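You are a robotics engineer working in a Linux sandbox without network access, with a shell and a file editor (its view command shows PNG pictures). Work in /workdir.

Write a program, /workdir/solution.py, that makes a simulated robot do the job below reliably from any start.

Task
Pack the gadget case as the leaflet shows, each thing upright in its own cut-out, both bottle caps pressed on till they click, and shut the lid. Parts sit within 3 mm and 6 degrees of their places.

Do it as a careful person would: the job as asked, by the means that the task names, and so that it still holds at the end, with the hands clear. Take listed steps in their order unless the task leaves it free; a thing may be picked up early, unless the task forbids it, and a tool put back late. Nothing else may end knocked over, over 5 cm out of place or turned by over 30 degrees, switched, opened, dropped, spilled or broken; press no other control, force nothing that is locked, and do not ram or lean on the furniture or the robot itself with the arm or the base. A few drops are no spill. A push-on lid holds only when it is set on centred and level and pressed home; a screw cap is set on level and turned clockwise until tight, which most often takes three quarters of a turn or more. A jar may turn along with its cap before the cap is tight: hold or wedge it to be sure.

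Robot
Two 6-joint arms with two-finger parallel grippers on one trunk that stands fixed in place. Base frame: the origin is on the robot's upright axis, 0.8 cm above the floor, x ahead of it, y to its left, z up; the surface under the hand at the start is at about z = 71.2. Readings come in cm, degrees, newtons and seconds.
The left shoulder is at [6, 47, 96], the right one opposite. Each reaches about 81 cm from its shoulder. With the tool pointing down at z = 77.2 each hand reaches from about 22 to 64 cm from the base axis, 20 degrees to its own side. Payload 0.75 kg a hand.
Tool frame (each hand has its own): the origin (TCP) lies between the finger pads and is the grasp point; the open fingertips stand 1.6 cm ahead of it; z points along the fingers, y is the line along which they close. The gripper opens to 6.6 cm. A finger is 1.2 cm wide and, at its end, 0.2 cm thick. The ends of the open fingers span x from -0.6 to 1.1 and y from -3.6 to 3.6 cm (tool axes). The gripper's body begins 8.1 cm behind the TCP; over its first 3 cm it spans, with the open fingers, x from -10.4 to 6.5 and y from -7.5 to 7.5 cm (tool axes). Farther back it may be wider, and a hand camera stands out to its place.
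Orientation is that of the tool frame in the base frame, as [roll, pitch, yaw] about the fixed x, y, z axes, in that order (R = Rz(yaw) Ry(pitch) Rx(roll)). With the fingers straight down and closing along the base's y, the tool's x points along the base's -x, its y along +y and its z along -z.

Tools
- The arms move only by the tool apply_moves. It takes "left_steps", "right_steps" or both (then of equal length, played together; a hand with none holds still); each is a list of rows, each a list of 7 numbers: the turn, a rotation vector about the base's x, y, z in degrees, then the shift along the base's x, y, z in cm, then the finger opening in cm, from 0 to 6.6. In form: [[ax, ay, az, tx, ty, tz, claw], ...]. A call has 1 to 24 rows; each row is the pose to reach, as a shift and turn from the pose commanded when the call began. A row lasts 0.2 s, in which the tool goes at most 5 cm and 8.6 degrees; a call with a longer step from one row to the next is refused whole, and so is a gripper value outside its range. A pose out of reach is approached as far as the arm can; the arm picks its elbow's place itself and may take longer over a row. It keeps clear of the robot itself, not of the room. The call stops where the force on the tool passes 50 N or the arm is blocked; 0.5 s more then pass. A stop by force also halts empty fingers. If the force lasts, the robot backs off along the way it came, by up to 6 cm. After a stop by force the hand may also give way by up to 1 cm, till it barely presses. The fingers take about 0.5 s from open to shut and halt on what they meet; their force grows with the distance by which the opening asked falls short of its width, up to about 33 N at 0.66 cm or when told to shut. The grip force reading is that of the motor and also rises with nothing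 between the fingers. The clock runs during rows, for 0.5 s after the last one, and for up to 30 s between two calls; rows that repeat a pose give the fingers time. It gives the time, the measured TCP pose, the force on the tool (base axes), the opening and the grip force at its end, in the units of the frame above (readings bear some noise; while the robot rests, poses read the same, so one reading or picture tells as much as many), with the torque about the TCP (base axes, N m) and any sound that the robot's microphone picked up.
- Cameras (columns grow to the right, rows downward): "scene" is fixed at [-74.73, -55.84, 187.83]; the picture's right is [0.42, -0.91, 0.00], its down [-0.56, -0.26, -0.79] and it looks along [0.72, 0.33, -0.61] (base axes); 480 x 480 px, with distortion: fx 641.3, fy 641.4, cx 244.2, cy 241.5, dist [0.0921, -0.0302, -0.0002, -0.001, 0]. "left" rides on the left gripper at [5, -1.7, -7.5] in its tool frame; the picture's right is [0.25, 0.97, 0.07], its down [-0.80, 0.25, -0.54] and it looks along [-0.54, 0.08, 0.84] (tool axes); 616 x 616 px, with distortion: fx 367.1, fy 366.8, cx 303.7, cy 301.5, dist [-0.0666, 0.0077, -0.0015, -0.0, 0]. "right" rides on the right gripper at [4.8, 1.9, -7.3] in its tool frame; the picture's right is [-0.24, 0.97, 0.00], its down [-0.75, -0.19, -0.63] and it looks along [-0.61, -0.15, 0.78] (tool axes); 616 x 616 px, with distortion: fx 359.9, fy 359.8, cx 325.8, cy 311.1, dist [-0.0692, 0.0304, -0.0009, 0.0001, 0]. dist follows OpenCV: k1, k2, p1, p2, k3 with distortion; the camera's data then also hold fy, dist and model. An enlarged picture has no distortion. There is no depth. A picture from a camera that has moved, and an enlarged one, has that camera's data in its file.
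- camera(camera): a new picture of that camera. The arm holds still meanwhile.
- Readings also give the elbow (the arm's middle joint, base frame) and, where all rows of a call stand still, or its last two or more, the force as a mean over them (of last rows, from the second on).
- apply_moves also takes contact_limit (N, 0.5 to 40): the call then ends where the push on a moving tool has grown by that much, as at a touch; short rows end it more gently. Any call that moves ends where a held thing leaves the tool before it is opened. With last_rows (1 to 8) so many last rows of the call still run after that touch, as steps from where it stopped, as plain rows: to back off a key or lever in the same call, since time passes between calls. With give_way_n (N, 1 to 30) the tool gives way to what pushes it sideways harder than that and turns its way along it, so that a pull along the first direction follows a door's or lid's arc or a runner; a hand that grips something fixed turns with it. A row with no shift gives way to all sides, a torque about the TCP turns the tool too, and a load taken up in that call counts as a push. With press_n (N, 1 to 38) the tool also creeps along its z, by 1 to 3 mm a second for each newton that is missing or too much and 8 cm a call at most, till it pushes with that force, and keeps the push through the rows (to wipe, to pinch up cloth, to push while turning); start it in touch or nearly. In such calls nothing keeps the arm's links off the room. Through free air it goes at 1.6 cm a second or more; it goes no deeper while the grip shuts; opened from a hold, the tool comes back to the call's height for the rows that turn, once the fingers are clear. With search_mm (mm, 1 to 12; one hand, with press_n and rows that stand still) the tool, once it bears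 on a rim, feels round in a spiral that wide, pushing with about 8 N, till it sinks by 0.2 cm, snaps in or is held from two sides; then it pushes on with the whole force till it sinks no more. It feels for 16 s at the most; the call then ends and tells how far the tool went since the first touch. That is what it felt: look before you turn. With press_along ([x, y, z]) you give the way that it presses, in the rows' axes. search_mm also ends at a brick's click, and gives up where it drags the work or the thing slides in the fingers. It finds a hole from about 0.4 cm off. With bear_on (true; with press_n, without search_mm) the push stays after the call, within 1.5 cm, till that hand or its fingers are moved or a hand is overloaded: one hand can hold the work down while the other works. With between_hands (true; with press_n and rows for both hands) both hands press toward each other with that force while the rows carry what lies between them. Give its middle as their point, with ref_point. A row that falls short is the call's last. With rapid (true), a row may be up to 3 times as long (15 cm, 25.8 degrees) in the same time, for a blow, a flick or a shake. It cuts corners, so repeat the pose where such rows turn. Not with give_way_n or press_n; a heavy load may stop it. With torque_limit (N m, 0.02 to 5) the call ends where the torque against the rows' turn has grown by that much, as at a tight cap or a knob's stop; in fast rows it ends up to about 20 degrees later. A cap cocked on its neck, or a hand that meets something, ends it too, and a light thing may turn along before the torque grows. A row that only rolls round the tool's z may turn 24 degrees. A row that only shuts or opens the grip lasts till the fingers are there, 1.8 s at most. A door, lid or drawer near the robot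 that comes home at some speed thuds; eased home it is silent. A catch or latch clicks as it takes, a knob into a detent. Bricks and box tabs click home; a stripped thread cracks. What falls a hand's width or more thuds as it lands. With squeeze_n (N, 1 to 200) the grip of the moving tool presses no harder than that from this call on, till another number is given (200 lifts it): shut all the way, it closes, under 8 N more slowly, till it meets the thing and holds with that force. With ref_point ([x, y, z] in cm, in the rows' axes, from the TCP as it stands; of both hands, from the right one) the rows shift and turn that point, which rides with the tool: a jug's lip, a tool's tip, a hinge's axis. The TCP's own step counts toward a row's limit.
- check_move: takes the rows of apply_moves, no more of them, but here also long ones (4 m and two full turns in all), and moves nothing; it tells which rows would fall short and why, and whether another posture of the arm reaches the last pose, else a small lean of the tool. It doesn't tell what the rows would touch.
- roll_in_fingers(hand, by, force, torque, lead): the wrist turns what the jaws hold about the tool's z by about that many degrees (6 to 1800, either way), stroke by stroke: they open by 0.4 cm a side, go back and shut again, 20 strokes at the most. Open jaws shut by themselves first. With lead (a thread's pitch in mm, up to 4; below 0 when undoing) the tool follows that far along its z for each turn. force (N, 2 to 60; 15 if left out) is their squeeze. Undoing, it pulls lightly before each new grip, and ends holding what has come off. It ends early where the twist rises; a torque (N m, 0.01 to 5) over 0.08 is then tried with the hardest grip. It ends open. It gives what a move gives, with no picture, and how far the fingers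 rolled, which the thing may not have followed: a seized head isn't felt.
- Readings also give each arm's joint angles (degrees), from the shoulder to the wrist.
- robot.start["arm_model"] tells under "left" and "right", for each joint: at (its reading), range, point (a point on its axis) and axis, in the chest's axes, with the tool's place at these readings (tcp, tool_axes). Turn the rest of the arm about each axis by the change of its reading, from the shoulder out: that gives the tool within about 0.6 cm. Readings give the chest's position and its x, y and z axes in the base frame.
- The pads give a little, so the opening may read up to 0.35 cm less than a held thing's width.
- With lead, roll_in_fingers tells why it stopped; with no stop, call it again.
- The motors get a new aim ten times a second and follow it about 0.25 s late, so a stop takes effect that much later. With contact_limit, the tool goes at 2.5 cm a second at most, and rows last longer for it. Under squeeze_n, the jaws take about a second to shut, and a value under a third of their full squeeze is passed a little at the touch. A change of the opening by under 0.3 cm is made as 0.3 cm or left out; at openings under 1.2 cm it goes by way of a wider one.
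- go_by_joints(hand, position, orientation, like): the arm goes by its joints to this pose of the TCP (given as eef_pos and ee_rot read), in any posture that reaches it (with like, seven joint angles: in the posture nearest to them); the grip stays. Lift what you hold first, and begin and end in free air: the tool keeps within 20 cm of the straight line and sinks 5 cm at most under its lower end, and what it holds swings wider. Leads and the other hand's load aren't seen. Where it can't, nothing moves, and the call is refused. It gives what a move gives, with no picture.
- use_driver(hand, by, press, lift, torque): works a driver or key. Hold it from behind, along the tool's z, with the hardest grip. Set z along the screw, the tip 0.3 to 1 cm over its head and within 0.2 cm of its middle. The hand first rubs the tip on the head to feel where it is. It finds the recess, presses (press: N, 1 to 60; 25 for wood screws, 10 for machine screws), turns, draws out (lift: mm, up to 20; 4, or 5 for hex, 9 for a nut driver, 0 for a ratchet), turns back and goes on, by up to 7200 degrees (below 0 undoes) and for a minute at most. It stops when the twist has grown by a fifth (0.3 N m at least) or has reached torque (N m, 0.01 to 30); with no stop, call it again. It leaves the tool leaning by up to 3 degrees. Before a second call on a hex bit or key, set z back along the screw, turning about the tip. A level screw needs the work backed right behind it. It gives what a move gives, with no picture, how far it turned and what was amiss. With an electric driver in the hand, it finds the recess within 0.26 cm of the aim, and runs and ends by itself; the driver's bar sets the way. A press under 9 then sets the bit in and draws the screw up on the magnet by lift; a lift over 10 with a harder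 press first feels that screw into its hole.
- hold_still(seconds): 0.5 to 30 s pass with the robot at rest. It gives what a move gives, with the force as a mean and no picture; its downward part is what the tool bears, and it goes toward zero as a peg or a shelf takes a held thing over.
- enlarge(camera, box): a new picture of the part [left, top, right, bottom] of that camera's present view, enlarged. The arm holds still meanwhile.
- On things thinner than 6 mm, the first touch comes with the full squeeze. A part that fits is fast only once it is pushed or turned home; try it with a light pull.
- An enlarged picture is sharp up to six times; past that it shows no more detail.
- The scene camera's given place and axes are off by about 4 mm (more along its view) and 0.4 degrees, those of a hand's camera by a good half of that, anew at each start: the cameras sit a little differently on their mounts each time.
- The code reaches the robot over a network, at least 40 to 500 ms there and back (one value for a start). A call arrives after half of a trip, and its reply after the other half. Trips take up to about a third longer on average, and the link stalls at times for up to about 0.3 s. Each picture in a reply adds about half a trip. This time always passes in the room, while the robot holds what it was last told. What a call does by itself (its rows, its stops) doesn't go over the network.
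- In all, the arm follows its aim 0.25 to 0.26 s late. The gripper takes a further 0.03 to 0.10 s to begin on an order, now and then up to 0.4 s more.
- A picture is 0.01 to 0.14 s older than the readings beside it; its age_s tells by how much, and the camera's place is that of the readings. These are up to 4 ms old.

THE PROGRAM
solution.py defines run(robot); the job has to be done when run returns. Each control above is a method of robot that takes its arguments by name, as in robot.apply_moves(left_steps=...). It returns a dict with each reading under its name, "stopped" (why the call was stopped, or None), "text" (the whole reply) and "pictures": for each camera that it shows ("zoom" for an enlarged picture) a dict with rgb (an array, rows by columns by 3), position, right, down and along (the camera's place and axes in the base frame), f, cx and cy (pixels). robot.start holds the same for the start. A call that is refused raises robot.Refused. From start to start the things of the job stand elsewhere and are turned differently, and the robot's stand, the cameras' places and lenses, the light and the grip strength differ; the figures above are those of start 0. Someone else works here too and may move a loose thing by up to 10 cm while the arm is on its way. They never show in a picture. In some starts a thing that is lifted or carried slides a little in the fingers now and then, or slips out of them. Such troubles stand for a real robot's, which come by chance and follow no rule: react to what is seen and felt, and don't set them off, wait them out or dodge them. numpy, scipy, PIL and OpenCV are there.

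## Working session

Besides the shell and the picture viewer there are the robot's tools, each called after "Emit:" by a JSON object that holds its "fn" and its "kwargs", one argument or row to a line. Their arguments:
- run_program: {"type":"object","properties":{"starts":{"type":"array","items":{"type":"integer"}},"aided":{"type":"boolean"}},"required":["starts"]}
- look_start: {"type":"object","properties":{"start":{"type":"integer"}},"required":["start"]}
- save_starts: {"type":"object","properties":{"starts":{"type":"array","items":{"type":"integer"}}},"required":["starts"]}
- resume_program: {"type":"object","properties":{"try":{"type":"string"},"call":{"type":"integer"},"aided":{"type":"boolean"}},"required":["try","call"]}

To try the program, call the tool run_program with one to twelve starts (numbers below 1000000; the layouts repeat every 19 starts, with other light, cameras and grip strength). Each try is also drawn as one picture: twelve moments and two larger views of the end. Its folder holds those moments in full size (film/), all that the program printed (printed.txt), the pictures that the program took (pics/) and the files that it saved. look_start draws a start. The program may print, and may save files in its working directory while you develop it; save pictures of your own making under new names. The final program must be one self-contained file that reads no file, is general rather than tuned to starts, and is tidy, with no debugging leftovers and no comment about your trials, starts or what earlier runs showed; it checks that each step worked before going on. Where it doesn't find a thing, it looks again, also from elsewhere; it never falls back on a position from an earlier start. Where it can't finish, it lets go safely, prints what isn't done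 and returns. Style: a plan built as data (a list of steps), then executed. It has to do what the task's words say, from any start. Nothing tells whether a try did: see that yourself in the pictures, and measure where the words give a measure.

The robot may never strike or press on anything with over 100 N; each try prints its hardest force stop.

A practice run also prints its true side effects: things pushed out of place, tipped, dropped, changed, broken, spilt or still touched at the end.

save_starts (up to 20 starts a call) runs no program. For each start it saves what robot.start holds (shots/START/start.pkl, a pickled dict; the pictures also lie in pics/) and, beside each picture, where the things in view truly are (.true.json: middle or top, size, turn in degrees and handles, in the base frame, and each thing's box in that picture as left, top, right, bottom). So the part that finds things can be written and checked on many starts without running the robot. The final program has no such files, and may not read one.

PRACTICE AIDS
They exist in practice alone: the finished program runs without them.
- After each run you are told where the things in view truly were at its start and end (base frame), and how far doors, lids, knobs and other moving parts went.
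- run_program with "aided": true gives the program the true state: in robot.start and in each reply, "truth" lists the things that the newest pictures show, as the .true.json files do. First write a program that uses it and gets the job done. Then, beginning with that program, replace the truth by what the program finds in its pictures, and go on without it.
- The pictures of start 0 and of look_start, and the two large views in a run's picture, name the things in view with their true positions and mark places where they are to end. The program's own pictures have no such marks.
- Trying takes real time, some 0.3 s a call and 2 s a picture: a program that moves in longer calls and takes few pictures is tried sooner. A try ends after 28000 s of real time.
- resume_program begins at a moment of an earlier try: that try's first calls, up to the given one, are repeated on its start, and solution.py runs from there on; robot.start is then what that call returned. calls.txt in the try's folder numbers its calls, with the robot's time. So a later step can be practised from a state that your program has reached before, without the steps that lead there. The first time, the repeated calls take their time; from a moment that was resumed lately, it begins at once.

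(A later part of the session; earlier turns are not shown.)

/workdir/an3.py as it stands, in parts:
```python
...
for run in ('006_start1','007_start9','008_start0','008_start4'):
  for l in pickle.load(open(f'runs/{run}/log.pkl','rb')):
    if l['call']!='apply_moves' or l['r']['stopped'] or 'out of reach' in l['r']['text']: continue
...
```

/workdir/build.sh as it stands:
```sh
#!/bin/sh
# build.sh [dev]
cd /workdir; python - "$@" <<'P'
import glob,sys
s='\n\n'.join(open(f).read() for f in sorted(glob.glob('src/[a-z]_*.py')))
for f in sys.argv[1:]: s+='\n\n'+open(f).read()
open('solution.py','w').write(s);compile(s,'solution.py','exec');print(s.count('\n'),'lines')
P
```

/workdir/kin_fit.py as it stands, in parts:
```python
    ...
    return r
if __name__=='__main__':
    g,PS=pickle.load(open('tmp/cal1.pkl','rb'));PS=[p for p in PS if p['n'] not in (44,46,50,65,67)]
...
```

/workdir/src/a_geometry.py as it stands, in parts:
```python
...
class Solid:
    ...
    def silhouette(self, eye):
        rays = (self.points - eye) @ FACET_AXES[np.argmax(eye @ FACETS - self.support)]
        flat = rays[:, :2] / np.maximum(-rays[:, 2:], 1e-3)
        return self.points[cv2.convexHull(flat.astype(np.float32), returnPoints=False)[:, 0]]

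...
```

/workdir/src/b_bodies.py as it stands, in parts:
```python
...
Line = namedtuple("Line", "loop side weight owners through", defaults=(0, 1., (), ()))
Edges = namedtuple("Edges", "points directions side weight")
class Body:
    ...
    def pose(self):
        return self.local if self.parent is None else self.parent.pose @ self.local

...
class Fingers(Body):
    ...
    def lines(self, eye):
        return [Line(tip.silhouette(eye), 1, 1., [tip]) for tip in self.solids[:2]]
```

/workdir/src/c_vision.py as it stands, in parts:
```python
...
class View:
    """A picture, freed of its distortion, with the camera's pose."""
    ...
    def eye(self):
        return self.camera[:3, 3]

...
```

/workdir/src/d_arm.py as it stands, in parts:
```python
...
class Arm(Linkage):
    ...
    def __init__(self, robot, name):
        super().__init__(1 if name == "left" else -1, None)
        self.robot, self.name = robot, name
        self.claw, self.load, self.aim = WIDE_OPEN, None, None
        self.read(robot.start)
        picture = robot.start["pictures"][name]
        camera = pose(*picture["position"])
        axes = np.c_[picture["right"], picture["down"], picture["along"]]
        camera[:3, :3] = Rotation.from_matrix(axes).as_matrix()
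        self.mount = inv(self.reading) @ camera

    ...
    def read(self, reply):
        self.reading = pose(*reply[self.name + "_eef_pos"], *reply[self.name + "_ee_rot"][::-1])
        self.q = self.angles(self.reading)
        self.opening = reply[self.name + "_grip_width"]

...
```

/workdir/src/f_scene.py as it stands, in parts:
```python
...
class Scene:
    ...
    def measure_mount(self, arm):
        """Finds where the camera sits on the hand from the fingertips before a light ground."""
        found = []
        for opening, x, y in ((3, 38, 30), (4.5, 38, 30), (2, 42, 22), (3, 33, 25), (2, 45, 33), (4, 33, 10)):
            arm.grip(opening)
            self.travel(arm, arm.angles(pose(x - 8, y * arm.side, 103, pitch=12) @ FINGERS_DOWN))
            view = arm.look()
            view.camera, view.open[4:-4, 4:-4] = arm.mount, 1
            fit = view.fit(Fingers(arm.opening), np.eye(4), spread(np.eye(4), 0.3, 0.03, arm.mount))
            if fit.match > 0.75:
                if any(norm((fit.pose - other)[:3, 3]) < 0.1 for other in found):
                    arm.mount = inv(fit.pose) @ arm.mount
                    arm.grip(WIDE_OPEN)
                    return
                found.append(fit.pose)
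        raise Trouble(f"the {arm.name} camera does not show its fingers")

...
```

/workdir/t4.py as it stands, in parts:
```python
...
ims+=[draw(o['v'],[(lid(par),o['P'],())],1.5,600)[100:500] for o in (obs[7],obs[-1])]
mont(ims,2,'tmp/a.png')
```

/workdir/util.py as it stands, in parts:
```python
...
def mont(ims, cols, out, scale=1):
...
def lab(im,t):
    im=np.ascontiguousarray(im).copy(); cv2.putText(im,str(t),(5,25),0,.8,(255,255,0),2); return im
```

Emit:
{"fn": "run_program", "kwargs": {
  "starts": [0,3],
  "aided": true
}}

```text
start 0: the program ran to its end; ended at 174 s after 78 calls; force stops 0; side effects: none; picture: runs/009_start0/film.png
truly, at the start (base frame, cm): gadget case middle [50.7, 5.5, 73.6], turned -106.0 degrees; foam insert middle [50.4, -29.2, 73.5], turned 77.0 degrees; mini battery bank middle [36.4, -17.9, 72.7], turned 75.0 degrees; folding charger middle [48.1, 27.9, 72.8], turned 65.0 degrees; fast charger middle [57.0, 44.4, 72.8], turned -58.0 degrees; travel mouse middle [67.6, 39.4, 72.9], turned 24.0 degrees; cologne bottle middle [49.1, 45.8, 74.7], turned -40.0 degrees; lip balm middle [38.7, -32.6, 74.7], turned 17.0 degrees; travel adaptor middle [39.7, -26.0, 74.1], turned 37.0 degrees; mini flashlight middle [65.6, 31.9, 74.8], turned 80.0 degrees; body mist bottle middle [59.7, 35.6, 74.5], turned 74.0 degrees; earbud case middle [65.3, 25.8, 72.7], turned -145.0 degrees; card reader middle [30.8, -22.6, 72.5], turned -81.0 degrees; cable reel middle [50.3, 35.8, 72.7], turned -65.0 degrees; mint tin middle [56.0, 28.4, 72.5], turned -100.0 degrees; cologne cap middle [27.8, -35.3, 72.4], turned 114.0 degrees
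truly, at the end (base frame, cm): gadget case middle [50.7, 5.5, 73.6], turned -106.0 degrees; foam insert middle [50.4, -29.2, 73.5], turned 77.0 degrees; mini battery bank middle [36.4, -17.9, 72.7], turned 75.0 degrees; folding charger middle [48.1, 27.9, 72.8], turned 65.0 degrees; fast charger middle [57.0, 44.4, 72.8], turned -58.0 degrees; travel mouse middle [67.6, 39.4, 72.9], turned 24.0 degrees; cologne bottle middle [49.1, 45.8, 74.7], turned -40.0 degrees; lip balm middle [38.7, -32.6, 74.7], turned 17.0 degrees; travel adaptor middle [39.7, -26.0, 74.1], turned 37.0 degrees; mini flashlight middle [65.6, 31.9, 74.8], turned 80.0 degrees; body mist bottle middle [59.7, 35.6, 74.5], turned 74.0 degrees; earbud case middle [65.3, 25.8, 72.7], turned -145.0 degrees; card reader middle [30.8, -22.6, 72.5], turned -81.0 degrees; cable reel middle [50.3, 35.8, 72.7], turned -65.0 degrees; mint tin middle [56.0, 28.4, 72.5], turned -100.0 degrees; cologne cap middle [27.8, -35.3, 72.4], turned 114.0 degrees
scale 0.957 bed 71.84 [51.   5.7] -15.9 lid 105.0 anchors 1
calls 79 pics 27 real 118 cpu 15

start 3: the program ran to its end; ended at 166 s after 64 calls; force stops 0; side effects: none; picture: runs/009_start3/film.png
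truly, at the start (base frame, cm): gadget case middle [41.2, -9.6, 73.9], turned -83.0 degrees; foam insert middle [49.7, -42.0, 73.8], turned 87.0 degrees; mini battery bank middle [35.4, -31.4, 73.0], turned 79.0 degrees; folding charger middle [37.8, 18.2, 73.1], turned 50.0 degrees; fast charger middle [45.7, 33.3, 73.1], turned 13.0 degrees; travel mouse middle [55.6, 30.4, 73.2], turned -42.0 degrees; cologne bottle middle [38.6, -41.8, 75.0], turned 84.0 degrees; lip balm middle [37.2, -46.3, 75.0], turned -46.0 degrees; travel adaptor middle [41.4, 31.1, 74.3], turned -66.0 degrees; mini flashlight middle [56.7, 23.5, 75.1], turned -172.0 degrees; body mist bottle middle [49.5, 21.7, 74.8], turned -59.0 degrees; earbud case middle [54.4, 13.0, 73.0], turned -12.0 degrees; card reader middle [30.4, -36.4, 72.8], turned -142.0 degrees; cable reel middle [41.1, 23.7, 73.0], turned 74.0 degrees; mint tin middle [47.1, 16.0, 72.8], turned -107.0 degrees; cologne cap middle [28.8, -52.9, 72.7], turned -163.0 degrees
truly, at the end (base frame, cm): gadget case middle [41.2, -9.6, 73.9], turned -83.0 degrees; foam insert middle [49.7, -42.0, 73.8], turned 87.0 degrees; mini battery bank middle [35.4, -31.4, 73.0], turned 79.0 degrees; folding charger middle [37.8, 18.2, 73.1], turned 50.0 degrees; fast charger middle [45.7, 33.3, 73.1], turned 13.0 degrees; travel mouse middle [55.6, 30.4, 73.2], turned -42.0 degrees; cologne bottle middle [38.6, -41.8, 75.0], turned 84.0 degrees; lip balm middle [37.2, -46.3, 75.0], turned -46.0 degrees; travel adaptor middle [41.4, 31.1, 74.3], turned -66.0 degrees; mini flashlight middle [56.7, 23.5, 75.1], turned -172.0 degrees; body mist bottle middle [49.5, 21.7, 74.8], turned -59.0 degrees; earbud case middle [54.4, 13.0, 73.0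], turned -12.0 degrees; card reader middle [30.4, -36.4, 72.8], turned -142.0 degrees; cable reel middle [41.1, 23.7, 73.0], turned 74.0 degrees; mint tin middle [47.1, 16.0, 72.8], turned -107.0 degrees; cologne cap middle [28.8, -52.9, 72.7], turned -163.0 degrees
scale 0.940 bed 72.02 [ 41.3 -10. ] 6.9 lid 106.0 anchors 1
calls 65 pics 22 real 114 cpu 14
```

```bash
cd /workdir && cat > show.py <<'E'
# show.py RUN n1 n2 .. [s=400] [c=3] [z=name]  : recorded pictures with their fits
import sys
from dev import *
def load(run):
    L,OV=pickle.load(open(glob.glob(f'runs/{run}')[-1]+'/log.pkl','rb'));return L,OV
def picture(L,n):
    p=dict(list(L[n][2]['pictures'].values())[0]);p['rgb']=cv2.imdecode(p['png'],1);return p
def overlay(L,OV,n,size=400,zoom=None):
    v=View(picture(L,n),np.eye(4));c=np.array(v.rgb.shape[:2])/2;h=c[0];F=OV.get(n,[])
    best={}
    for f in F:
        if f[0] not in best or f[1]>=best[f[0]][1]: best[f[0]]=f
    for f in best.values():
        if zoom and zoom in f[0] and len(f[2]): u=f[2].clip(0,616);c=(u.min(0)+u.max(0))/2;h=np.ptp(u,axis=0).max()*.9+10
    k=size/2/h;M=np.array([[-k,0,k*c[0]+size/2],[0,-k,k*c[1]+size/2]])
    im=cv2.warpAffine((255*(v.rgb/255)**.75).astype(np.uint8),M,(size,size),flags=cv2.INTER_CUBIC)
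    for f in best.values():
        for u in f[2]@M[:,:2].T+M[:,2]:
            if abs(u).max()<1e4: cv2.circle(im,tuple((u*16).astype(int)),9,(0,255,0) if f[1]>.5 else (255,0,0),-1,cv2.LINE_AA,4)
    return lab(im,f'{n}{L[n][1]["camera"][0]}')
if __name__=='__main__':
    kw=dict(a.split('=') for a in sys.argv[1:] if '=' in a);ims=[]
    for a in sys.argv[1:]:
        if '=' in a: continue
        if '_' in a: L,OV=load(a.replace('_','_start'));continue
        lo,hi=(a.split('-')*2)[:2]
        ims+=[overlay(L,OV,n,int(kw.get('s',400)),kw.get('z')) for n in range(int(lo),min(int(hi)+1,len(L))) if L[n][0]=='camera']
    mont(ims,int(kw.get('c',3)),'tmp/a.png')
E
head -c 2500 runs/009_start0/notes.txt; python show.py 009_0 0-100 s=200 c=7
```

```text
[8]    fit v8 fingers m0.73 s14 [-0.26 -0.26  0.3 ] [-0. -0.  0.]
[11]    fit v11 fingers m0.74 s15 [-0.26 -0.26  0.3 ] [ 0. -0.  0.]
[14]    fit v14 fingers m0.99 s9 [-0.23 -0.28  0.21] [ 0. -0.  0.]
[17]    fit v17 fingers m0.70 s14 [-0.27 -0.26  0.33] [ 0. -0. -0.]
[20]    fit v20 fingers m0.99 s9 [-0.23 -0.28  0.21] [ 0. -0.  0.]
[23]    fit v23 case m0.78 s225 [-1.03 -0.24  1.33] [ 0.1  1.8 -3. ]
[23]    fit v23 case m0.78 s225 [ 1.36 -0.25 -1.16] [-0.1  1.8  2. ]
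[23]    fit v23 case m0.78 s225 [1.36 5.35 1.34] [-0.   1.8  2. ]
[23]    fit v23 case m0.78 s226 [ 3.76  5.35 -1.14] [-0.   1.6 -3.1]
[25]    fit v25 case m0.78 s181 [-0.12  0.71  0.07] [ 0.  -0.2 -0. ]
[27]    fit v27 case m0.76 s197 [0.   0.09 0.01] [ 0.1 -0.5 -0. ]
[29]    fit v29 case m0.81 s207 [-0.   -0.01  0.02] [ 0.  -0.2 -0.1]
[32]    fit v32 case m0.79 s217 [0.03 0.02 0.02] [ 0.  -0.2 -0. ]
[35]    fit v35 case m0.78 s173 [-0.05  0.08  0.02] [-0.  -0.2 -0.1]
[46]    fit v46 fingers m0.74 s9 [ 0.29  0.01 -0.13] [ 0.  0. -0.]
[49]    fit v49 fingers m0.63 s14 [ 0.33  0.03 -0.17] [ 0.  0. -0.]
[52]    fit v52 fingers m0.96 s8 [ 0.31  0.02 -0.16] [ 0.  0. -0.]
[55]    fit v55 fingers m0.97 s9 [ 0.29  0.01 -0.13] [ 0.  0. -0.]
[58]    fit v58 case m0.79 s210 [-0.16 -1.29 -0.35] [-1.2 -0.3  0.1]
[60]    fit v60 case m0.73 s148 [-0.1   0.04 -0.07] [-0.2 -0.2 -0.2]
[62]    fit v62 case m0.80 s189 [ 0.06 -0.08  0.06] [-0.  -0.4 -0.1]
[64]    fit v64 case m0.80 s222 [0.03 0.07 0.06] [ 0.1 -0.2  0. ]
[67]    fit v67 case m0.78 s201 [ 0.02 -0.02  0.04] [-0.  -0.1  0. ]
[71]    fit v71 case m0.79 s162 [-0.05  0.06 -0.03] [-0.  -0.1 -0. ]
```

View /workdir/tmp/a.png

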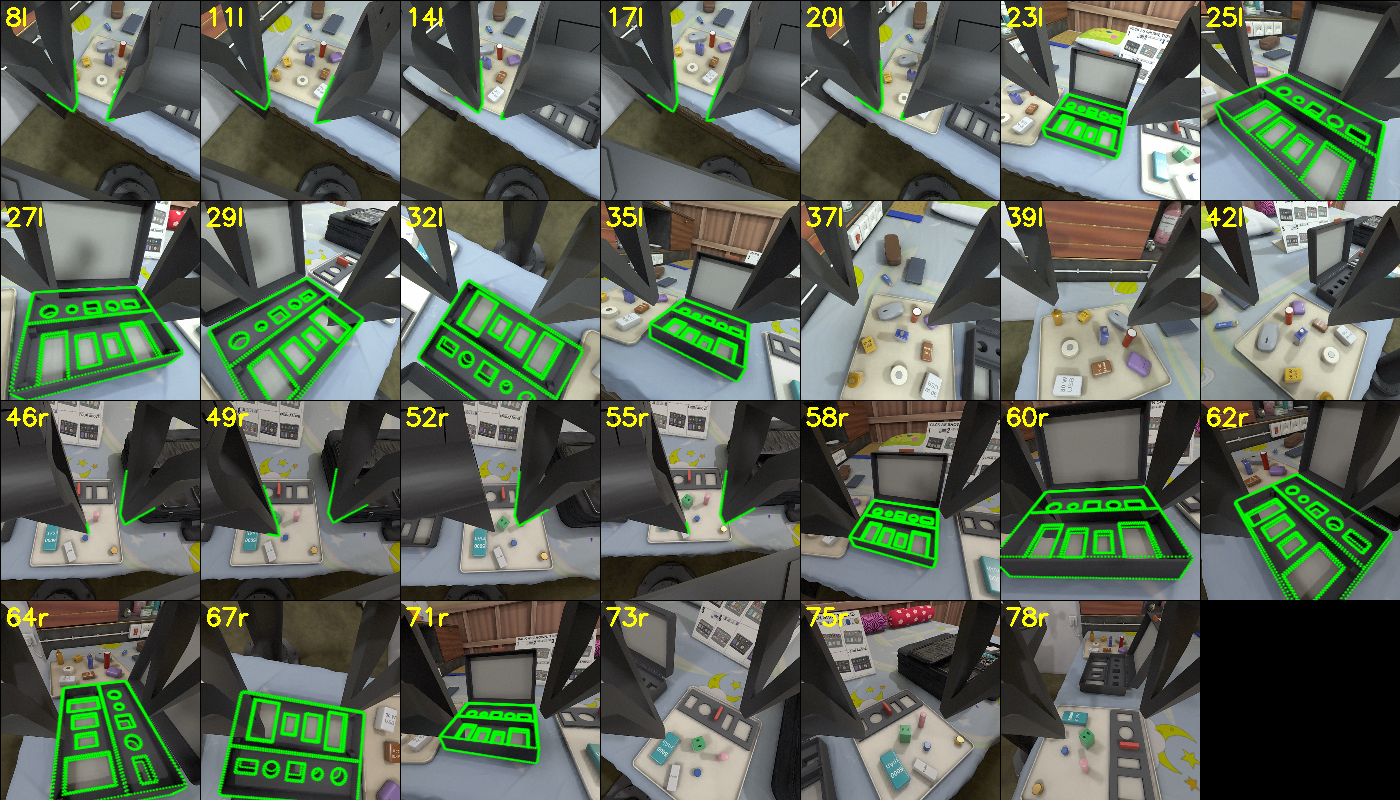

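```bash
cd /workdir && python - <<'E'
s=open('src/b_bodies.py').read()
s=s.replace('''        return [Line(tip.silhouette(eye), 1, 1., [tip]) for tip in self.solids[:2]]
''','''        return [Line(tip.silhouette(eye), 1, 1., self.solids) for tip in self.solids[:2]]

    def edges(self, frame, eye, others=()):
        edges = super().edges(frame, eye, others)
        return Edges(*(column[edges.points[:, 2] > -0.9] for column in edges))
''')
open('src/b_bodies.py','w').write(s)
s=open('src/f_scene.py').read()
s=s.replace("((3, 38, 30), (4.5, 38, 30), (2, 42, 22), (3, 33, 25), (2, 45, 33), (4, 33, 10))","((3, 35, 30), (4.5, 35, 26), (3, 45, 28), (3, 28, 25), (3, 45, 40), (6, 30, 0))").replace("pose(x - 8, y * arm.side, 103, pitch=12)","pose(x, y * arm.side, 102, pitch=12)")
open('src/f_scene.py','w').write(s)
E
./build.sh rec.py
```

```text
1088 lines
```

Emit:
{"fn": "run_program", "kwargs": {
  "starts": [1,2,4,5,6,7,8,10,11,13,16,18],
  "aided": true
}}

```text
start 1: the program ran to its end; ended at 180 s after 64 calls; force stops 0; side effects: none; picture: runs/010_start1/film.png
truly, at the start (base frame, cm): gadget case middle [42.9, 2.0, 73.7], turned -87.0 degrees; foam insert middle [54.8, -27.8, 73.7], turned 95.0 degrees; mini battery bank middle [40.4, -19.5, 72.9], turned 93.0 degrees; folding charger middle [31.7, 26.9, 73.0], turned 42.0 degrees; fast charger middle [36.6, 44.1, 73.0], turned 26.0 degrees; travel mouse middle [48.2, 41.8, 73.1], turned -9.0 degrees; cologne bottle middle [47.9, 33.2, 74.9], turned 33.0 degrees; lip balm middle [44.0, -34.1, 74.9], turned -120.0 degrees; travel adaptor middle [42.3, -28.9, 74.3], turned -24.0 degrees; body mist bottle middle [38.8, 34.8, 74.7], turned 131.0 degrees; earbud case middle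 [49.7, 27.2, 72.9], turned 144.0 degrees; card reader middle [34.4, -25.4, 72.7], turned -137.0 degrees; cable reel middle [31.8, 34.8, 72.8], turned -119.0 degrees; mint tin middle [38.4, 28.1, 72.7], turned 140.0 degrees; cologne cap middle [35.7, -35.7, 72.6], turned 78.0 degrees; mist cap middle [40.4, -38.1, 72.6], turned 98.0 degrees
truly, at the end (base frame, cm): gadget case middle [42.9, 2.0, 73.7], turned -87.0 degrees; foam insert middle [54.8, -27.8, 73.7], turned 95.0 degrees; mini battery bank middle [40.4, -19.5, 72.9], turned 93.0 degrees; folding charger middle [31.7, 26.9, 73.0], turned 42.0 degrees; fast charger middle [36.6, 44.1, 73.0], turned 26.0 degrees; travel mouse middle [48.2, 41.8, 73.1], turned -9.0 degrees; cologne bottle middle [47.9, 33.2, 74.9], turned 33.0 degrees; lip balm middle [44.0, -34.1, 74.9], turned -120.0 degrees; travel adaptor middle [42.3, -28.9, 74.3], turned -24.0 degrees; mini flashlight middle [27.4, 43.7, 75.0], turned -156.0 degrees; body mist bottle middle [38.8, 34.8, 74.7], turned 131.0 degrees; earbud case middle [49.7, 27.2, 72.9], turned 144.0 degrees; card reader middle [34.4, -25.4, 72.7], turned -137.0 degrees; cable reel middle [31.8, 34.8, 72.8], turned -119.0 degrees; mint tin middle [38.4, 28.1, 72.7], turned 140.0 degrees; cologne cap middle [35.7, -35.7, 72.6], turned 78.0 degrees
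scale 0.962 bed 71.84 [43.6  2.5] 3.3 lid 105.0 anchors 1
calls 65 pics 22 real 149 cpu 16

start 2: the program did not end by itself; ended at 135 s after 54 calls; force stops 0; side effects: none; picture: runs/010_start2/film.png
truly, at the start (base frame, cm): gadget case middle [46.3, 5.3, 73.8], turned -85.0 degrees; foam insert middle [61.5, -22.6, 73.8], turned 98.0 degrees; mini battery bank middle [45.8, -16.4, 73.0], turned 58.0 degrees; folding charger middle [35.0, 28.0, 73.1], turned -156.0 degrees; fast charger middle [40.5, 46.0, 73.1], turned -110.0 degrees; travel mouse middle [47.5, 49.2, 73.2], turned -131.0 degrees; cologne bottle middle [51.2, -22.4, 75.0], turned -15.0 degrees; lip balm middle [49.8, -30.1, 75.0], turned -113.0 degrees; travel adaptor middle [29.7, 42.0, 74.3], turned 91.0 degrees; mini flashlight middle [51.6, 38.1, 75.1], turned 139.0 degrees; body mist bottle middle [39.9, 38.4, 74.8], turned 0.0 degrees; earbud case middle [50.5, 32.2, 73.0], turned -172.0 degrees; card reader middle [42.3, -21.4, 72.9], turned -30.0 degrees; cable reel middle [32.3, 37.2, 73.0], turned 64.0 degrees; mint tin middle [41.1, 29.2, 72.9], turned -49.0 degrees; cologne cap middle [43.5, -37.5, 72.7], turned 99.0 degrees
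truly, at the end (base frame, cm): gadget case middle [46.3, 5.3, 73.8], turned -85.0 degrees; foam insert middle [61.5, -22.6, 73.8], turned 98.0 degrees; mini battery bank middle [45.8, -16.4, 73.0], turned 58.0 degrees; folding charger middle [35.0, 28.0, 73.1], turned -156.0 degrees; fast charger middle [40.5, 46.0, 73.1], turned -110.0 degrees; travel mouse middle [47.5, 49.2, 73.2], turned -131.0 degrees; cologne bottle middle [51.2, -22.4, 75.0], turned -15.0 degrees; lip balm middle [49.8, -30.1, 75.0], turned -113.0 degrees; travel adaptor middle [29.7, 42.0, 74.3], turned 91.0 degrees; mini flashlight middle [51.6, 38.1, 75.1], turned 139.0 degrees; body mist bottle middle [39.9, 38.4, 74.8], turned 0.0 degrees; earbud case middle [50.5, 32.2, 73.0], turned -172.0 degrees; card reader middle [42.3, -21.4, 72.9], turned -30.0 degrees; cable reel middle [32.3, 37.2, 73.0], turned 64.0 degrees; mint tin middle [41.1, 29.2, 72.9], turned -49.0 degrees; cologne cap middle [43.5, -37.5, 72.7], turned 99.0 degrees

start 4: the program ran to its end; ended at 154 s after 63 calls; force stops 0; side effects: none; picture: runs/010_start4/film.png
truly, at the start (base frame, cm): gadget case middle [47.3, 3.5, 73.7], turned -90.0 degrees; foam insert middle [51.7, -28.4, 73.6], turned 86.0 degrees; mini battery bank middle [37.7, -17.5, 72.8], turned 4.0 degrees; folding charger middle [39.8, 24.3, 72.9], turned -44.0 degrees; fast charger middle [48.3, 44.6, 72.9], turned 28.0 degrees; travel mouse middle [55.1, 41.7, 73.0], turned 143.0 degrees; cologne bottle middle [55.9, 32.4, 74.9], turned 95.0 degrees; lip balm middle [43.9, -32.3, 74.9], turned 98.0 degrees; travel adaptor middle [41.1, -24.2, 74.2], turned 102.0 degrees; mini flashlight middle [41.1,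 44.3, 75.0], turned -32.0 degrees; body mist bottle middle [48.9, 36.5, 74.7], turned 40.0 degrees; earbud case middle [54.4, 24.7, 72.8], turned -140.0 degrees; card reader middle [35.3, -25.4, 72.6], turned -79.0 degrees; cable reel middle [38.0, 36.0, 72.8], turned -118.0 degrees; mint tin middle [45.7, 27.1, 72.6], turned -176.0 degrees; cologne cap middle [33.7, -40.0, 72.5], turned 159.0 degrees
truly, at the end (base frame, cm): gadget case middle [47.3, 3.5, 73.7], turned -90.0 degrees; foam insert middle [51.7, -28.4, 73.6], turned 86.0 degrees; mini battery bank middle [37.7, -17.5, 72.8], turned 4.0 degrees; folding charger middle [39.8, 24.3, 72.9], turned -44.0 degrees; fast charger middle [48.3, 44.6, 72.9], turned 28.0 degrees; travel mouse middle [55.1, 41.7, 73.0], turned 143.0 degrees; cologne bottle middle [55.9, 32.4, 74.9], turned 95.0 degrees; lip balm middle [43.9, -32.3, 74.9], turned 98.0 degrees; travel adaptor middle [41.1, -24.2, 74.2], turned 102.0 degrees; mini flashlight middle [41.1, 44.3, 75.0], turned -32.0 degrees; body mist bottle middle [48.9, 36.5, 74.7], turned 40.0 degrees; earbud case middle [54.4, 24.7, 72.8], turned -140.0 degrees; card reader middle [35.3, -25.4, 72.6], turned -79.0 degrees; cable reel middle [38.0, 36.0, 72.8], turned -118.0 degrees; mint tin middle [45.7, 27.1, 72.6], turned -176.0 degrees; cologne cap middle [33.7, -40.0, 72.5], turned 159.0 degrees
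scale 0.993 bed 71.96 [46.8  3.5] -0.2 lid 105.0 anchors 1
calls 64 pics 22 real 143 cpu 16

start 5: the program ran to its end; ended at 184 s after 63 calls; force stops 0; side effects: none; picture: runs/010_start5/film.png
truly, at the start (base frame, cm): gadget case middle [46.3, 1.4, 73.6], turned -97.0 degrees; foam insert middle [56.4, -30.8, 73.6], turned 90.0 degrees; mini battery bank middle [40.8, -23.1, 72.8], turned -48.0 degrees; folding charger middle [38.8, 25.5, 72.9], turned -54.0 degrees; fast charger middle [44.8, 44.8, 72.9], turned 129.0 degrees; travel mouse middle [57.2, 42.2, 73.0], turned -166.0 degrees; cologne bottle middle [58.4, 32.2, 74.8], turned 27.0 degrees; lip balm middle [45.7, -36.4, 74.8], turned -55.0 degrees; travel adaptor middle [45.0, -30.1, 74.2], turned 72.0 degrees; mini flashlight middle [36.8, 44.1, 74.9], turned -18.0 degrees; body mist bottle middle [49.4, 31.8, 74.6], turned 48.0 degrees; earbud case middle [55.0, 25.8, 72.8], turned -128.0 degrees; card reader middle [36.8, -29.8, 72.6], turned 51.0 degrees; cable reel middle [38.0, 35.5, 72.7], turned 90.0 degrees; mint tin middle [47.3, 27.3, 72.6], turned -126.0 degrees; cologne cap middle [39.5, -39.6, 72.5], turned 109.0 degrees
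truly, at the end (base frame, cm): gadget case middle [46.3, 1.4, 73.6], turned -97.0 degrees; foam insert middle [56.4, -30.8, 73.6], turned 90.0 degrees; mini battery bank middle [40.8, -23.1, 72.8], turned -48.0 degrees; folding charger middle [38.8, 25.5, 72.9], turned -54.0 degrees; fast charger middle [44.8, 44.8, 72.9], turned 129.0 degrees; travel mouse middle [57.2, 42.2, 73.0], turned -166.0 degrees; cologne bottle middle [58.4, 32.2, 74.8], turned 27.0 degrees; lip balm middle [45.7, -36.4, 74.8], turned -55.0 degrees; travel adaptor middle [45.0, -30.1, 74.2], turned 72.0 degrees; mini flashlight middle [36.8, 44.1, 74.9], turned -18.0 degrees; body mist bottle middle [49.4, 31.8, 74.6], turned 48.0 degrees; earbud case middle [55.0, 25.8, 72.8], turned -128.0 degrees; card reader middle [36.8, -29.8, 72.6], turned 51.0 degrees; cable reel middle [38.0, 35.5, 72.7], turned 90.0 degrees; mint tin middle [47.3, 27.3, 72.6], turned -126.0 degrees; cologne cap middle [39.5, -39.6, 72.5], turned 109.0 degrees
scale 0.970 bed 71.77 [46.4  1.2] -7.0 lid 106.0 anchors 1
calls 64 pics 22 real 154 cpu 16

start 6: the program ran to its end; ended at 151 s after 62 calls; force stops 0; side effects: none; picture: runs/010_start6/film.png
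truly, at the start (base frame, cm): gadget case middle [50.0, 2.8, 75.3], turned -98.0 degrees; foam insert middle [62.1, -28.7, 75.2], turned 91.0 degrees; mini battery bank middle [46.6, -16.6, 74.5], turned -132.0 degrees; folding charger middle [45.1, 24.2, 74.6], turned 90.0 degrees; fast charger middle [57.7, 41.4, 74.6], turned 90.0 degrees; travel mouse middle [66.4, 42.1, 74.7], turned 88.0 degrees; cologne bottle middle [46.2, 40.3, 76.4], turned 140.0 degrees; lip balm middle [52.8, -31.4, 76.4], turned -22.0 degrees; travel adaptor middle [51.5, -22.2, 75.8], turned 51.0 degrees; mini flashlight middle [68.0, 31.4, 76.5], turned -153.0 degrees; body mist bottle middle [55.8, 33.9, 76.3], turned -36.0 degrees; earbud case middle [62.8, 21.6, 74.5], turned 171.0 degrees; card reader middle [43.2, -22.7, 74.3], turned 20.0 degrees; cable reel middle [45.5, 34.7, 74.4], turned 120.0 degrees; mint tin middle [52.2, 23.8, 74.3], turned -86.0 degrees; cologne cap middle [40.8, -35.8, 74.1], turned -72.0 degrees
truly, at the end (base frame, cm): gadget case middle [50.0, 2.8, 75.3], turned -98.0 degrees; foam insert middle [62.1, -28.7, 75.2], turned 91.0 degrees; mini battery bank middle [46.6, -16.6, 74.5], turned -132.0 degrees; folding charger middle [45.1, 24.2, 74.6], turned 90.0 degrees; fast charger middle [57.7, 41.4, 74.6], turned 90.0 degrees; travel mouse middle [66.4, 42.1, 74.7], turned 88.0 degrees; cologne bottle middle [46.2, 40.3, 76.4], turned 140.0 degrees; lip balm middle [52.8, -31.4, 76.4], turned -22.0 degrees; travel adaptor middle [51.5, -22.2, 75.8], turned 51.0 degrees; mini flashlight middle [68.0, 31.4, 76.5], turned -153.0 degrees; body mist bottle middle [55.8, 33.9, 76.3], turned -36.0 degrees; earbud case middle [62.8, 21.6, 74.5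], turned 171.0 degrees; card reader middle [43.2, -22.7, 74.3], turned 20.0 degrees; cable reel middle [45.5, 34.7, 74.4], turned 120.0 degrees; mint tin middle [52.2, 23.8, 74.3], turned -86.0 degrees; cologne cap middle [40.8, -35.8, 74.1], turned -72.0 degrees
scale 0.945 bed 73.50 [50.5  2.9] -7.6 lid 106.0 anchors 1
calls 63 pics 22 real 139 cpu 16

start 7: the program did not end by itself; ended at 147 s after 55 calls; force stops 0; side effects: none; picture: runs/010_start7/film.png
truly, at the start (base frame, cm): gadget case middle [45.8, 6.9, 75.2], turned -105.0 degrees; foam insert middle [50.9, -25.4, 75.1], turned 82.0 degrees; mini battery bank middle [39.1, -16.0, 74.3], turned -78.0 degrees; folding charger middle [43.2, 30.4, 74.4], turned 81.0 degrees; fast charger middle [51.0, 45.7, 74.4], turned -19.0 degrees; travel mouse middle [61.0, 42.3, 74.5], turned 104.0 degrees; cologne bottle middle [42.8, -25.9, 76.3], turned 155.0 degrees; lip balm middle [42.0, -30.5, 76.3], turned 149.0 degrees; travel adaptor middle [42.6, 47.0, 75.6], turned 72.0 degrees; mini flashlight middle [59.6, 35.5, 76.4], turned -21.0 degrees; body mist bottle middle [51.8, 36.6, 76.1], turned -75.0 degrees; earbud case middle [58.7, 29.4, 74.3], turned -174.0 degrees; card reader middle [36.6, -25.5, 74.1], turned -47.0 degrees; cable reel middle [45.2, 37.2, 74.2], turned 111.0 degrees; mint tin middle [49.9, 29.8, 74.1], turned -25.0 degrees; cologne cap middle [33.7, -32.8, 74.0], turned -20.0 degrees
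truly, at the end (base frame, cm): gadget case middle [45.8, 6.9, 75.2], turned -105.0 degrees; foam insert middle [50.9, -25.4, 75.1], turned 82.0 degrees; mini battery bank middle [39.1, -16.0, 74.3], turned -78.0 degrees; folding charger middle [43.2, 30.4, 74.4], turned 81.0 degrees; fast charger middle [51.0, 45.7, 74.4], turned -19.0 degrees; travel mouse middle [61.0, 42.3, 74.5], turned 104.0 degrees; cologne bottle middle [42.8, -25.9, 76.3], turned 155.0 degrees; travel adaptor middle [42.6, 47.0, 75.6], turned 72.0 degrees; mini flashlight middle [59.6, 35.5, 76.4], turned -21.0 degrees; body mist bottle middle [51.8, 36.6, 76.1], turned -75.0 degrees; earbud case middle [58.7, 29.4, 74.3], turned -174.0 degrees; card reader middle [36.6, -25.5, 74.1], turned -47.0 degrees; cable reel middle [45.2, 37.2, 74.2], turned 111.0 degrees; mint tin middle [49.9, 29.8, 74.1], turned -25.0 degrees; cologne cap middle [33.7, -32.8, 74.0], turned -20.0 degrees; gadget case lid middle [60.0, 2.9, 86.1], turned to 105.0 degrees (shut 0.0, open 105.0)
truly, parts that move: gadget case lid turns from 0 (shut) to 105 (open) degrees: 105 at the start, 105 to 105 on the way, 105 at the end

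start 8: the program ran to its end; ended at 175 s after 64 calls; force stops 0; side effects: none; picture: runs/010_start8/film.png
truly, at the start (base frame, cm): gadget case middle [51.8, -7.1, 75.0], turned -89.0 degrees; foam insert middle [61.0, -37.7, 74.9], turned 104.0 degrees; mini battery bank middle [45.1, -31.2, 74.2], turned 6.0 degrees; folding charger middle [40.1, 15.9, 74.3], turned 99.0 degrees; fast charger middle [45.8, 31.5, 74.3], turned -42.0 degrees; travel mouse middle [57.0, 34.8, 74.4], turned -123.0 degrees; cologne bottle middle [58.0, 22.0, 76.1], turned 130.0 degrees; lip balm middle [52.3, -42.7, 76.2], turned -41.0 degrees; travel adaptor middle [49.4, -38.1, 75.5], turned -88.0 degrees; mini flashlight middle [39.4, 31.0, 76.3], turned 6.0 degrees; body mist bottle middle [50.7, 23.8, 76.0], turned 9.0 degrees; earbud case middle [59.2, 14.2, 74.2], turned -68.0 degrees; card reader middle [42.8, -41.2, 74.0], turned -117.0 degrees; cable reel middle [40.4, 21.5, 74.1], turned 38.0 degrees; mint tin middle [50.2, 13.0, 74.0], turned 118.0 degrees; cologne cap middle [45.9, -45.6, 73.9], turned -80.0 degrees
truly, at the end (base frame, cm): gadget case middle [51.8, -7.1, 75.0], turned -89.0 degrees; foam insert middle [61.0, -37.7, 74.9], turned 104.0 degrees; mini battery bank middle [45.1, -31.2, 74.2], turned 6.0 degrees; folding charger middle [40.1, 15.9, 74.3], turned 99.0 degrees; fast charger middle [45.8, 31.5, 74.3], turned -42.0 degrees; travel mouse middle [57.0, 34.8, 74.4], turned -123.0 degrees; cologne bottle middle [58.0, 22.0, 76.1], turned 130.0 degrees; lip balm middle [52.3, -42.7, 76.2], turned -41.0 degrees; travel adaptor middle [49.4, -38.1, 75.5], turned -88.0 degrees; mini flashlight middle [39.4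, 31.0, 76.3], turned 6.0 degrees; body mist bottle middle [50.7, 23.8, 76.0], turned 9.0 degrees; earbud case middle [59.2, 14.2, 74.2], turned -68.0 degrees; card reader middle [42.8, -41.2, 74.0], turned -117.0 degrees; cable reel middle [40.4, 21.5, 74.1], turned 38.0 degrees; mint tin middle [50.2, 13.0, 74.0], turned 118.0 degrees; cologne cap middle [45.9, -45.6, 73.9], turned -80.0 degrees
scale 0.938 bed 73.02 [52.2 -6.9] 1.4 lid 106.0 anchors 1
calls 65 pics 22 real 149 cpu 15

start 10: the program ran to its end; ended at 151 s after 63 calls; force stops 0; side effects: none; picture: runs/010_start10/film.png
truly, at the start (base frame, cm): gadget case middle [46.1, -8.2, 74.7], turned -94.0 degrees; foam insert middle [59.0, -38.3, 74.7], turned -85.0 degrees; mini battery bank middle [41.9, -32.0, 73.9], turned -33.0 degrees; folding charger middle [43.2, 12.2, 74.0], turned -70.0 degrees; fast charger middle [46.4, 30.5, 74.0], turned 17.0 degrees; travel mouse middle [55.7, 33.1, 74.1], turned 92.0 degrees; cologne bottle middle [55.6, 27.6, 75.9], turned -111.0 degrees; lip balm middle [49.7, -45.1, 75.9], turned -37.0 degrees; travel adaptor middle [50.1, -38.0, 75.3], turned 127.0 degrees; mini flashlight middle [37.2, 28.8, 76.0], turned -179.0 degrees; body mist bottle middle [48.6, 23.8, 75.7], turned 113.0 degrees; earbud case middle [59.1, 16.0, 73.9], turned -166.0 degrees; card reader middle [43.3, -38.3, 73.8], turned -76.0 degrees; cable reel middle [40.6, 20.8, 73.9], turned -141.0 degrees; mint tin middle [51.8, 14.4, 73.8], turned -140.0 degrees; cologne cap middle [44.2, -42.4, 73.6], turned 47.0 degrees
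truly, at the end (base frame, cm): gadget case middle [46.1, -8.2, 74.7], turned -94.0 degrees; foam insert middle [59.0, -38.3, 74.7], turned -85.0 degrees; mini battery bank middle [41.9, -32.0, 73.9], turned -33.0 degrees; folding charger middle [43.2, 12.2, 74.0], turned -70.0 degrees; fast charger middle [46.4, 30.5, 74.0], turned 17.0 degrees; travel mouse middle [55.7, 33.1, 74.1], turned 92.0 degrees; cologne bottle middle [55.6, 27.6, 75.9], turned -111.0 degrees; lip balm middle [49.7, -45.1, 75.9], turned -37.0 degrees; travel adaptor middle [50.1, -38.0, 75.3], turned 127.0 degrees; mini flashlight middle [37.2, 28.8, 76.0], turned -179.0 degrees; body mist bottle middle [48.6, 23.8, 75.7], turned 113.0 degrees; earbud case middle [59.1, 16.0, 73.9], turned -166.0 degrees; card reader middle [43.3, -38.3, 73.8], turned -76.0 degrees; cable reel middle [40.6, 20.8, 73.9], turned -141.0 degrees; mint tin middle [51.8, 14.4, 73.8], turned -140.0 degrees; cologne cap middle [44.2, -42.4, 73.6], turned 47.0 degrees
scale 0.932 bed 72.76 [47.  -8.5] -4.0 lid 106.0 anchors 1
calls 64 pics 22 real 137 cpu 15

start 11: the program ran to its end; ended at 176 s after 66 calls; force stops 0; side effects: none; picture: runs/010_start11/film.png
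truly, at the start (base frame, cm): gadget case middle [48.6, 9.9, 75.1], turned -79.0 degrees; foam insert middle [62.0, -18.2, 75.1], turned 100.0 degrees; mini battery bank middle [43.0, -13.3, 74.3], turned 100.0 degrees; folding charger middle [34.8, 29.0, 74.4], turned -43.0 degrees; fast charger middle [38.0, 45.9, 74.4], turned -163.0 degrees; travel mouse middle [51.0, 49.1, 74.5], turned 141.0 degrees; cologne bottle middle [50.7, 40.7, 76.2], turned 131.0 degrees; lip balm middle [55.0, -25.4, 76.3], turned -136.0 degrees; travel adaptor middle [50.8, -21.8, 75.6], turned -128.0 degrees; mini flashlight middle [31.2, 44.2, 76.4], turned -168.0 degrees; body mist bottle middle [42.3, 39.2, 76.1], turned -27.0 degrees; earbud case middle [52.7, 32.0, 74.3], turned 100.0 degrees; card reader middle [44.3, -21.7, 74.1], turned 156.0 degrees; cable reel middle [31.1, 39.2, 74.2], turned -160.0 degrees; mint tin middle [44.4, 31.0, 74.1], turned -173.0 degrees; cologne cap middle [43.0, -28.1, 74.0], turned -176.0 degrees
truly, at the end (base frame, cm): gadget case middle [48.6, 9.9, 75.1], turned -79.0 degrees; foam insert middle [62.0, -18.2, 75.1], turned 100.0 degrees; mini battery bank middle [43.0, -13.3, 74.3], turned 100.0 degrees; folding charger middle [34.8, 29.0, 74.4], turned -43.0 degrees; fast charger middle [38.0, 45.9, 74.4], turned -163.0 degrees; travel mouse middle [51.0, 49.1, 74.5], turned 141.0 degrees; cologne bottle middle [50.7, 40.7, 76.2], turned 131.0 degrees; lip balm middle [55.0, -25.4, 76.3], turned -136.0 degrees; travel adaptor middle [50.8, -21.8, 75.6], turned -128.0 degrees; mini flashlight middle [31.2, 44.2, 76.4], turned -168.0 degrees; body mist bottle middle [42.3, 39.2, 76.1], turned -27.0 degrees; earbud case middle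 [52.7, 32.0, 74.3], turned 100.0 degrees; card reader middle [44.3, -21.7, 74.1], turned 156.0 degrees; cable reel middle [31.1, 39.2, 74.2], turned -160.0 degrees; mint tin middle [44.4, 31.0, 74.1], turned -173.0 degrees; cologne cap middle [43.0, -28.1, 74.0], turned -176.0 degrees
scale 0.937 bed 73.34 [48.8  9.5] 11.1 lid 105.0 anchors 1
calls 67 pics 23 real 156 cpu 15

start 13: the program ran to its end; ended at 152 s after 62 calls; force stops 0; side effects: none; picture: runs/010_start13/film.png
truly, at the start (base frame, cm): gadget case middle [47.1, 0.0, 73.8], turned -94.0 degrees; foam insert middle [50.3, -32.3, 73.7], turned 83.0 degrees; mini battery bank middle [34.7, -21.1, 72.9], turned 89.0 degrees; folding charger middle [39.2, 21.6, 73.0], turned 84.0 degrees; fast charger middle [46.0, 38.4, 73.0], turned 105.0 degrees; travel mouse middle [57.8, 36.8, 73.1], turned -141.0 degrees; cologne bottle middle [55.3, 31.4, 75.0], turned -50.0 degrees; lip balm middle [39.9, -33.2, 75.0], turned 169.0 degrees; travel adaptor middle [40.0, 39.9, 74.3], turned -108.0 degrees; mini flashlight middle [41.6, -27.5, 75.1], turned -50.0 degrees; body mist bottle middle [46.9, 32.4, 74.8], turned 11.0 degrees; earbud case middle [57.0, 19.2, 72.9], turned 39.0 degrees; card reader middle [33.0, -29.2, 72.7], turned 49.0 degrees; cable reel middle [38.7, 28.6, 72.9], turned 178.0 degrees; mint tin middle [46.2, 23.5, 72.7], turned 104.0 degrees; cologne cap middle [32.4, -38.2, 72.6], turned -1.0 degrees
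truly, at the end (base frame, cm): gadget case middle [47.1, 0.0, 73.8], turned -94.0 degrees; foam insert middle [50.3, -32.3, 73.7], turned 83.0 degrees; mini battery bank middle [34.7, -21.1, 72.9], turned 89.0 degrees; folding charger middle [39.2, 21.6, 73.0], turned 84.0 degrees; fast charger middle [46.0, 38.4, 73.0], turned 105.0 degrees; travel mouse middle [57.8, 36.8, 73.1], turned -141.0 degrees; cologne bottle middle [55.3, 31.4, 75.0], turned -50.0 degrees; lip balm middle [39.9, -33.2, 75.0], turned 169.0 degrees; travel adaptor middle [40.0, 39.9, 74.3], turned -108.0 degrees; mini flashlight middle [41.6, -27.5, 75.1], turned -50.0 degrees; body mist bottle middle [46.9, 32.4, 74.8], turned 11.0 degrees; earbud case middle [57.0, 19.2, 72.9], turned 39.0 degrees; card reader middle [33.0, -29.2, 72.7], turned 49.0 degrees; cable reel middle [38.7, 28.6, 72.9], turned 178.0 degrees; mint tin middle [46.2, 23.5, 72.7], turned 104.0 degrees; cologne cap middle [32.4, -38.2, 72.6], turned -1.0 degrees
scale 0.991 bed 71.89 [47.3  0.2] -4.1 lid 105.0 anchors 1
calls 63 pics 22 real 141 cpu 15

start 16: the program ran to its end; ended at 154 s after 63 calls; force stops 0; side effects: none; picture: runs/010_start16/film.png
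truly, at the start (base frame, cm): gadget case middle [44.8, 5.4, 75.1], turned -85.0 degrees; foam insert middle [57.5, -22.8, 75.0], turned 98.0 degrees; mini battery bank middle [39.5, -14.6, 74.2], turned 99.0 degrees; folding charger middle [33.7, 25.6, 74.3], turned -15.0 degrees; fast charger middle [41.1, 46.0, 74.3], turned -109.0 degrees; travel mouse middle [51.1, 45.4, 74.4], turned -68.0 degrees; cologne bottle middle [44.6, -23.8, 76.2], turned -140.0 degrees; lip balm middle [48.5, -28.4, 76.2], turned 135.0 degrees; travel adaptor middle [30.1, 46.0, 75.6], turned 102.0 degrees; mini flashlight middle [53.1, 38.5, 76.3], turned 104.0 degrees; body mist bottle middle [43.1, 33.7, 76.1], turned 7.0 degrees; earbud case middle [51.9, 28.2, 74.2], turned -54.0 degrees; card reader middle [38.7, -23.5, 74.0], turned -72.0 degrees; cable reel middle [34.0, 36.0, 74.1], turned -122.0 degrees; mint tin middle [42.0, 27.7, 74.0], turned 103.0 degrees; cologne cap middle [37.8, -34.5, 73.8], turned 53.0 degrees
truly, at the end (base frame, cm): gadget case middle [44.8, 5.4, 75.1], turned -85.0 degrees; foam insert middle [57.5, -22.8, 75.0], turned 98.0 degrees; mini battery bank middle [39.5, -14.6, 74.2], turned 99.0 degrees; folding charger middle [33.7, 25.6, 74.3], turned -15.0 degrees; fast charger middle [41.1, 46.0, 74.3], turned -109.0 degrees; travel mouse middle [51.1, 45.4, 74.4], turned -68.0 degrees; cologne bottle middle [44.6, -23.8, 76.2], turned -140.0 degrees; lip balm middle [48.5, -28.4, 76.2], turned 135.0 degrees; travel adaptor middle [30.1, 46.0, 75.6], turned 102.0 degrees; mini flashlight middle [53.1, 38.5, 76.3], turned 104.0 degrees; body mist bottle middle [43.1, 33.7, 76.1], turned 7.0 degrees; earbud case middle [51.9, 28.2, 74.2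], turned -54.0 degrees; card reader middle [38.7, -23.5, 74.0], turned -72.0 degrees; cable reel middle [34.0, 36.0, 74.1], turned -122.0 degrees; mint tin middle [42.0, 27.7, 74.0], turned 103.0 degrees; cologne cap middle [37.8, -34.5, 73.8], turned 53.0 degrees
scale 0.985 bed 73.41 [45.9  5.1] 4.4 lid 105.0 anchors 1
calls 64 pics 22 real 148 cpu 17

start 18: the program ran to its end; ended at 160 s after 62 calls; force stops 0; side effects: none; picture: runs/010_start18/film.png
truly, at the start (base frame, cm): gadget case middle [46.4, 12.2, 74.1], turned -62.0 degrees; foam insert middle [62.1, -11.8, 74.1], turned 128.0 degrees; mini battery bank middle [46.3, -10.7, 73.3], turned 26.0 degrees; folding charger middle [33.2, 34.5, 73.4], turned 75.0 degrees; fast charger middle [34.2, 51.4, 73.4], turned -161.0 degrees; travel mouse middle [45.5, 51.4, 73.5], turned 129.0 degrees; cologne bottle middle [50.7, 44.7, 75.2], turned 93.0 degrees; lip balm middle [57.9, -21.7, 75.3], turned 73.0 degrees; travel adaptor middle [25.7, 49.7, 74.6], turned 62.0 degrees; mini flashlight middle [53.4, -13.1, 75.4], turned -83.0 degrees; body mist bottle middle [38.5, 44.7, 75.1], turned 90.0 degrees; earbud case middle [47.9, 36.9, 73.3], turned -20.0 degrees; card reader middle [47.3, -19.3, 73.1], turned 123.0 degrees; cable reel middle [30.0, 42.0, 73.2], turned -83.0 degrees; mint tin middle [41.7, 37.0, 73.1], turned -100.0 degrees; cologne cap middle [54.8, -26.2, 73.0], turned -91.0 degrees
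truly, at the end (base frame, cm): gadget case middle [46.4, 12.2, 74.1], turned -62.0 degrees; foam insert middle [62.1, -11.8, 74.1], turned 128.0 degrees; mini battery bank middle [46.3, -10.7, 73.3], turned 26.0 degrees; folding charger middle [33.2, 34.5, 73.4], turned 75.0 degrees; fast charger middle [34.2, 51.4, 73.4], turned -161.0 degrees; travel mouse middle [45.5, 51.4, 73.5], turned 129.0 degrees; cologne bottle middle [50.7, 44.7, 75.2], turned 93.0 degrees; lip balm middle [57.9, -21.7, 75.3], turned 73.0 degrees; travel adaptor middle [25.7, 49.7, 74.6], turned 62.0 degrees; mini flashlight middle [53.4, -13.1, 75.4], turned -83.0 degrees; body mist bottle middle [38.5, 44.7, 75.1], turned 90.0 degrees; earbud case middle [47.9, 36.9, 73.3], turned -20.0 degrees; card reader middle [47.3, -19.3, 73.1], turned 123.0 degrees; cable reel middle [30.0, 42.0, 73.2], turned -83.0 degrees; mint tin middle [41.7, 37.0, 73.1], turned -100.0 degrees; cologne cap middle [54.8, -26.2, 73.0], turned -91.0 degrees
scale 0.942 bed 72.31 [46.2 12.6] 28.9 lid 106.0 anchors 1
calls 63 pics 22 real 141 cpu 16
```

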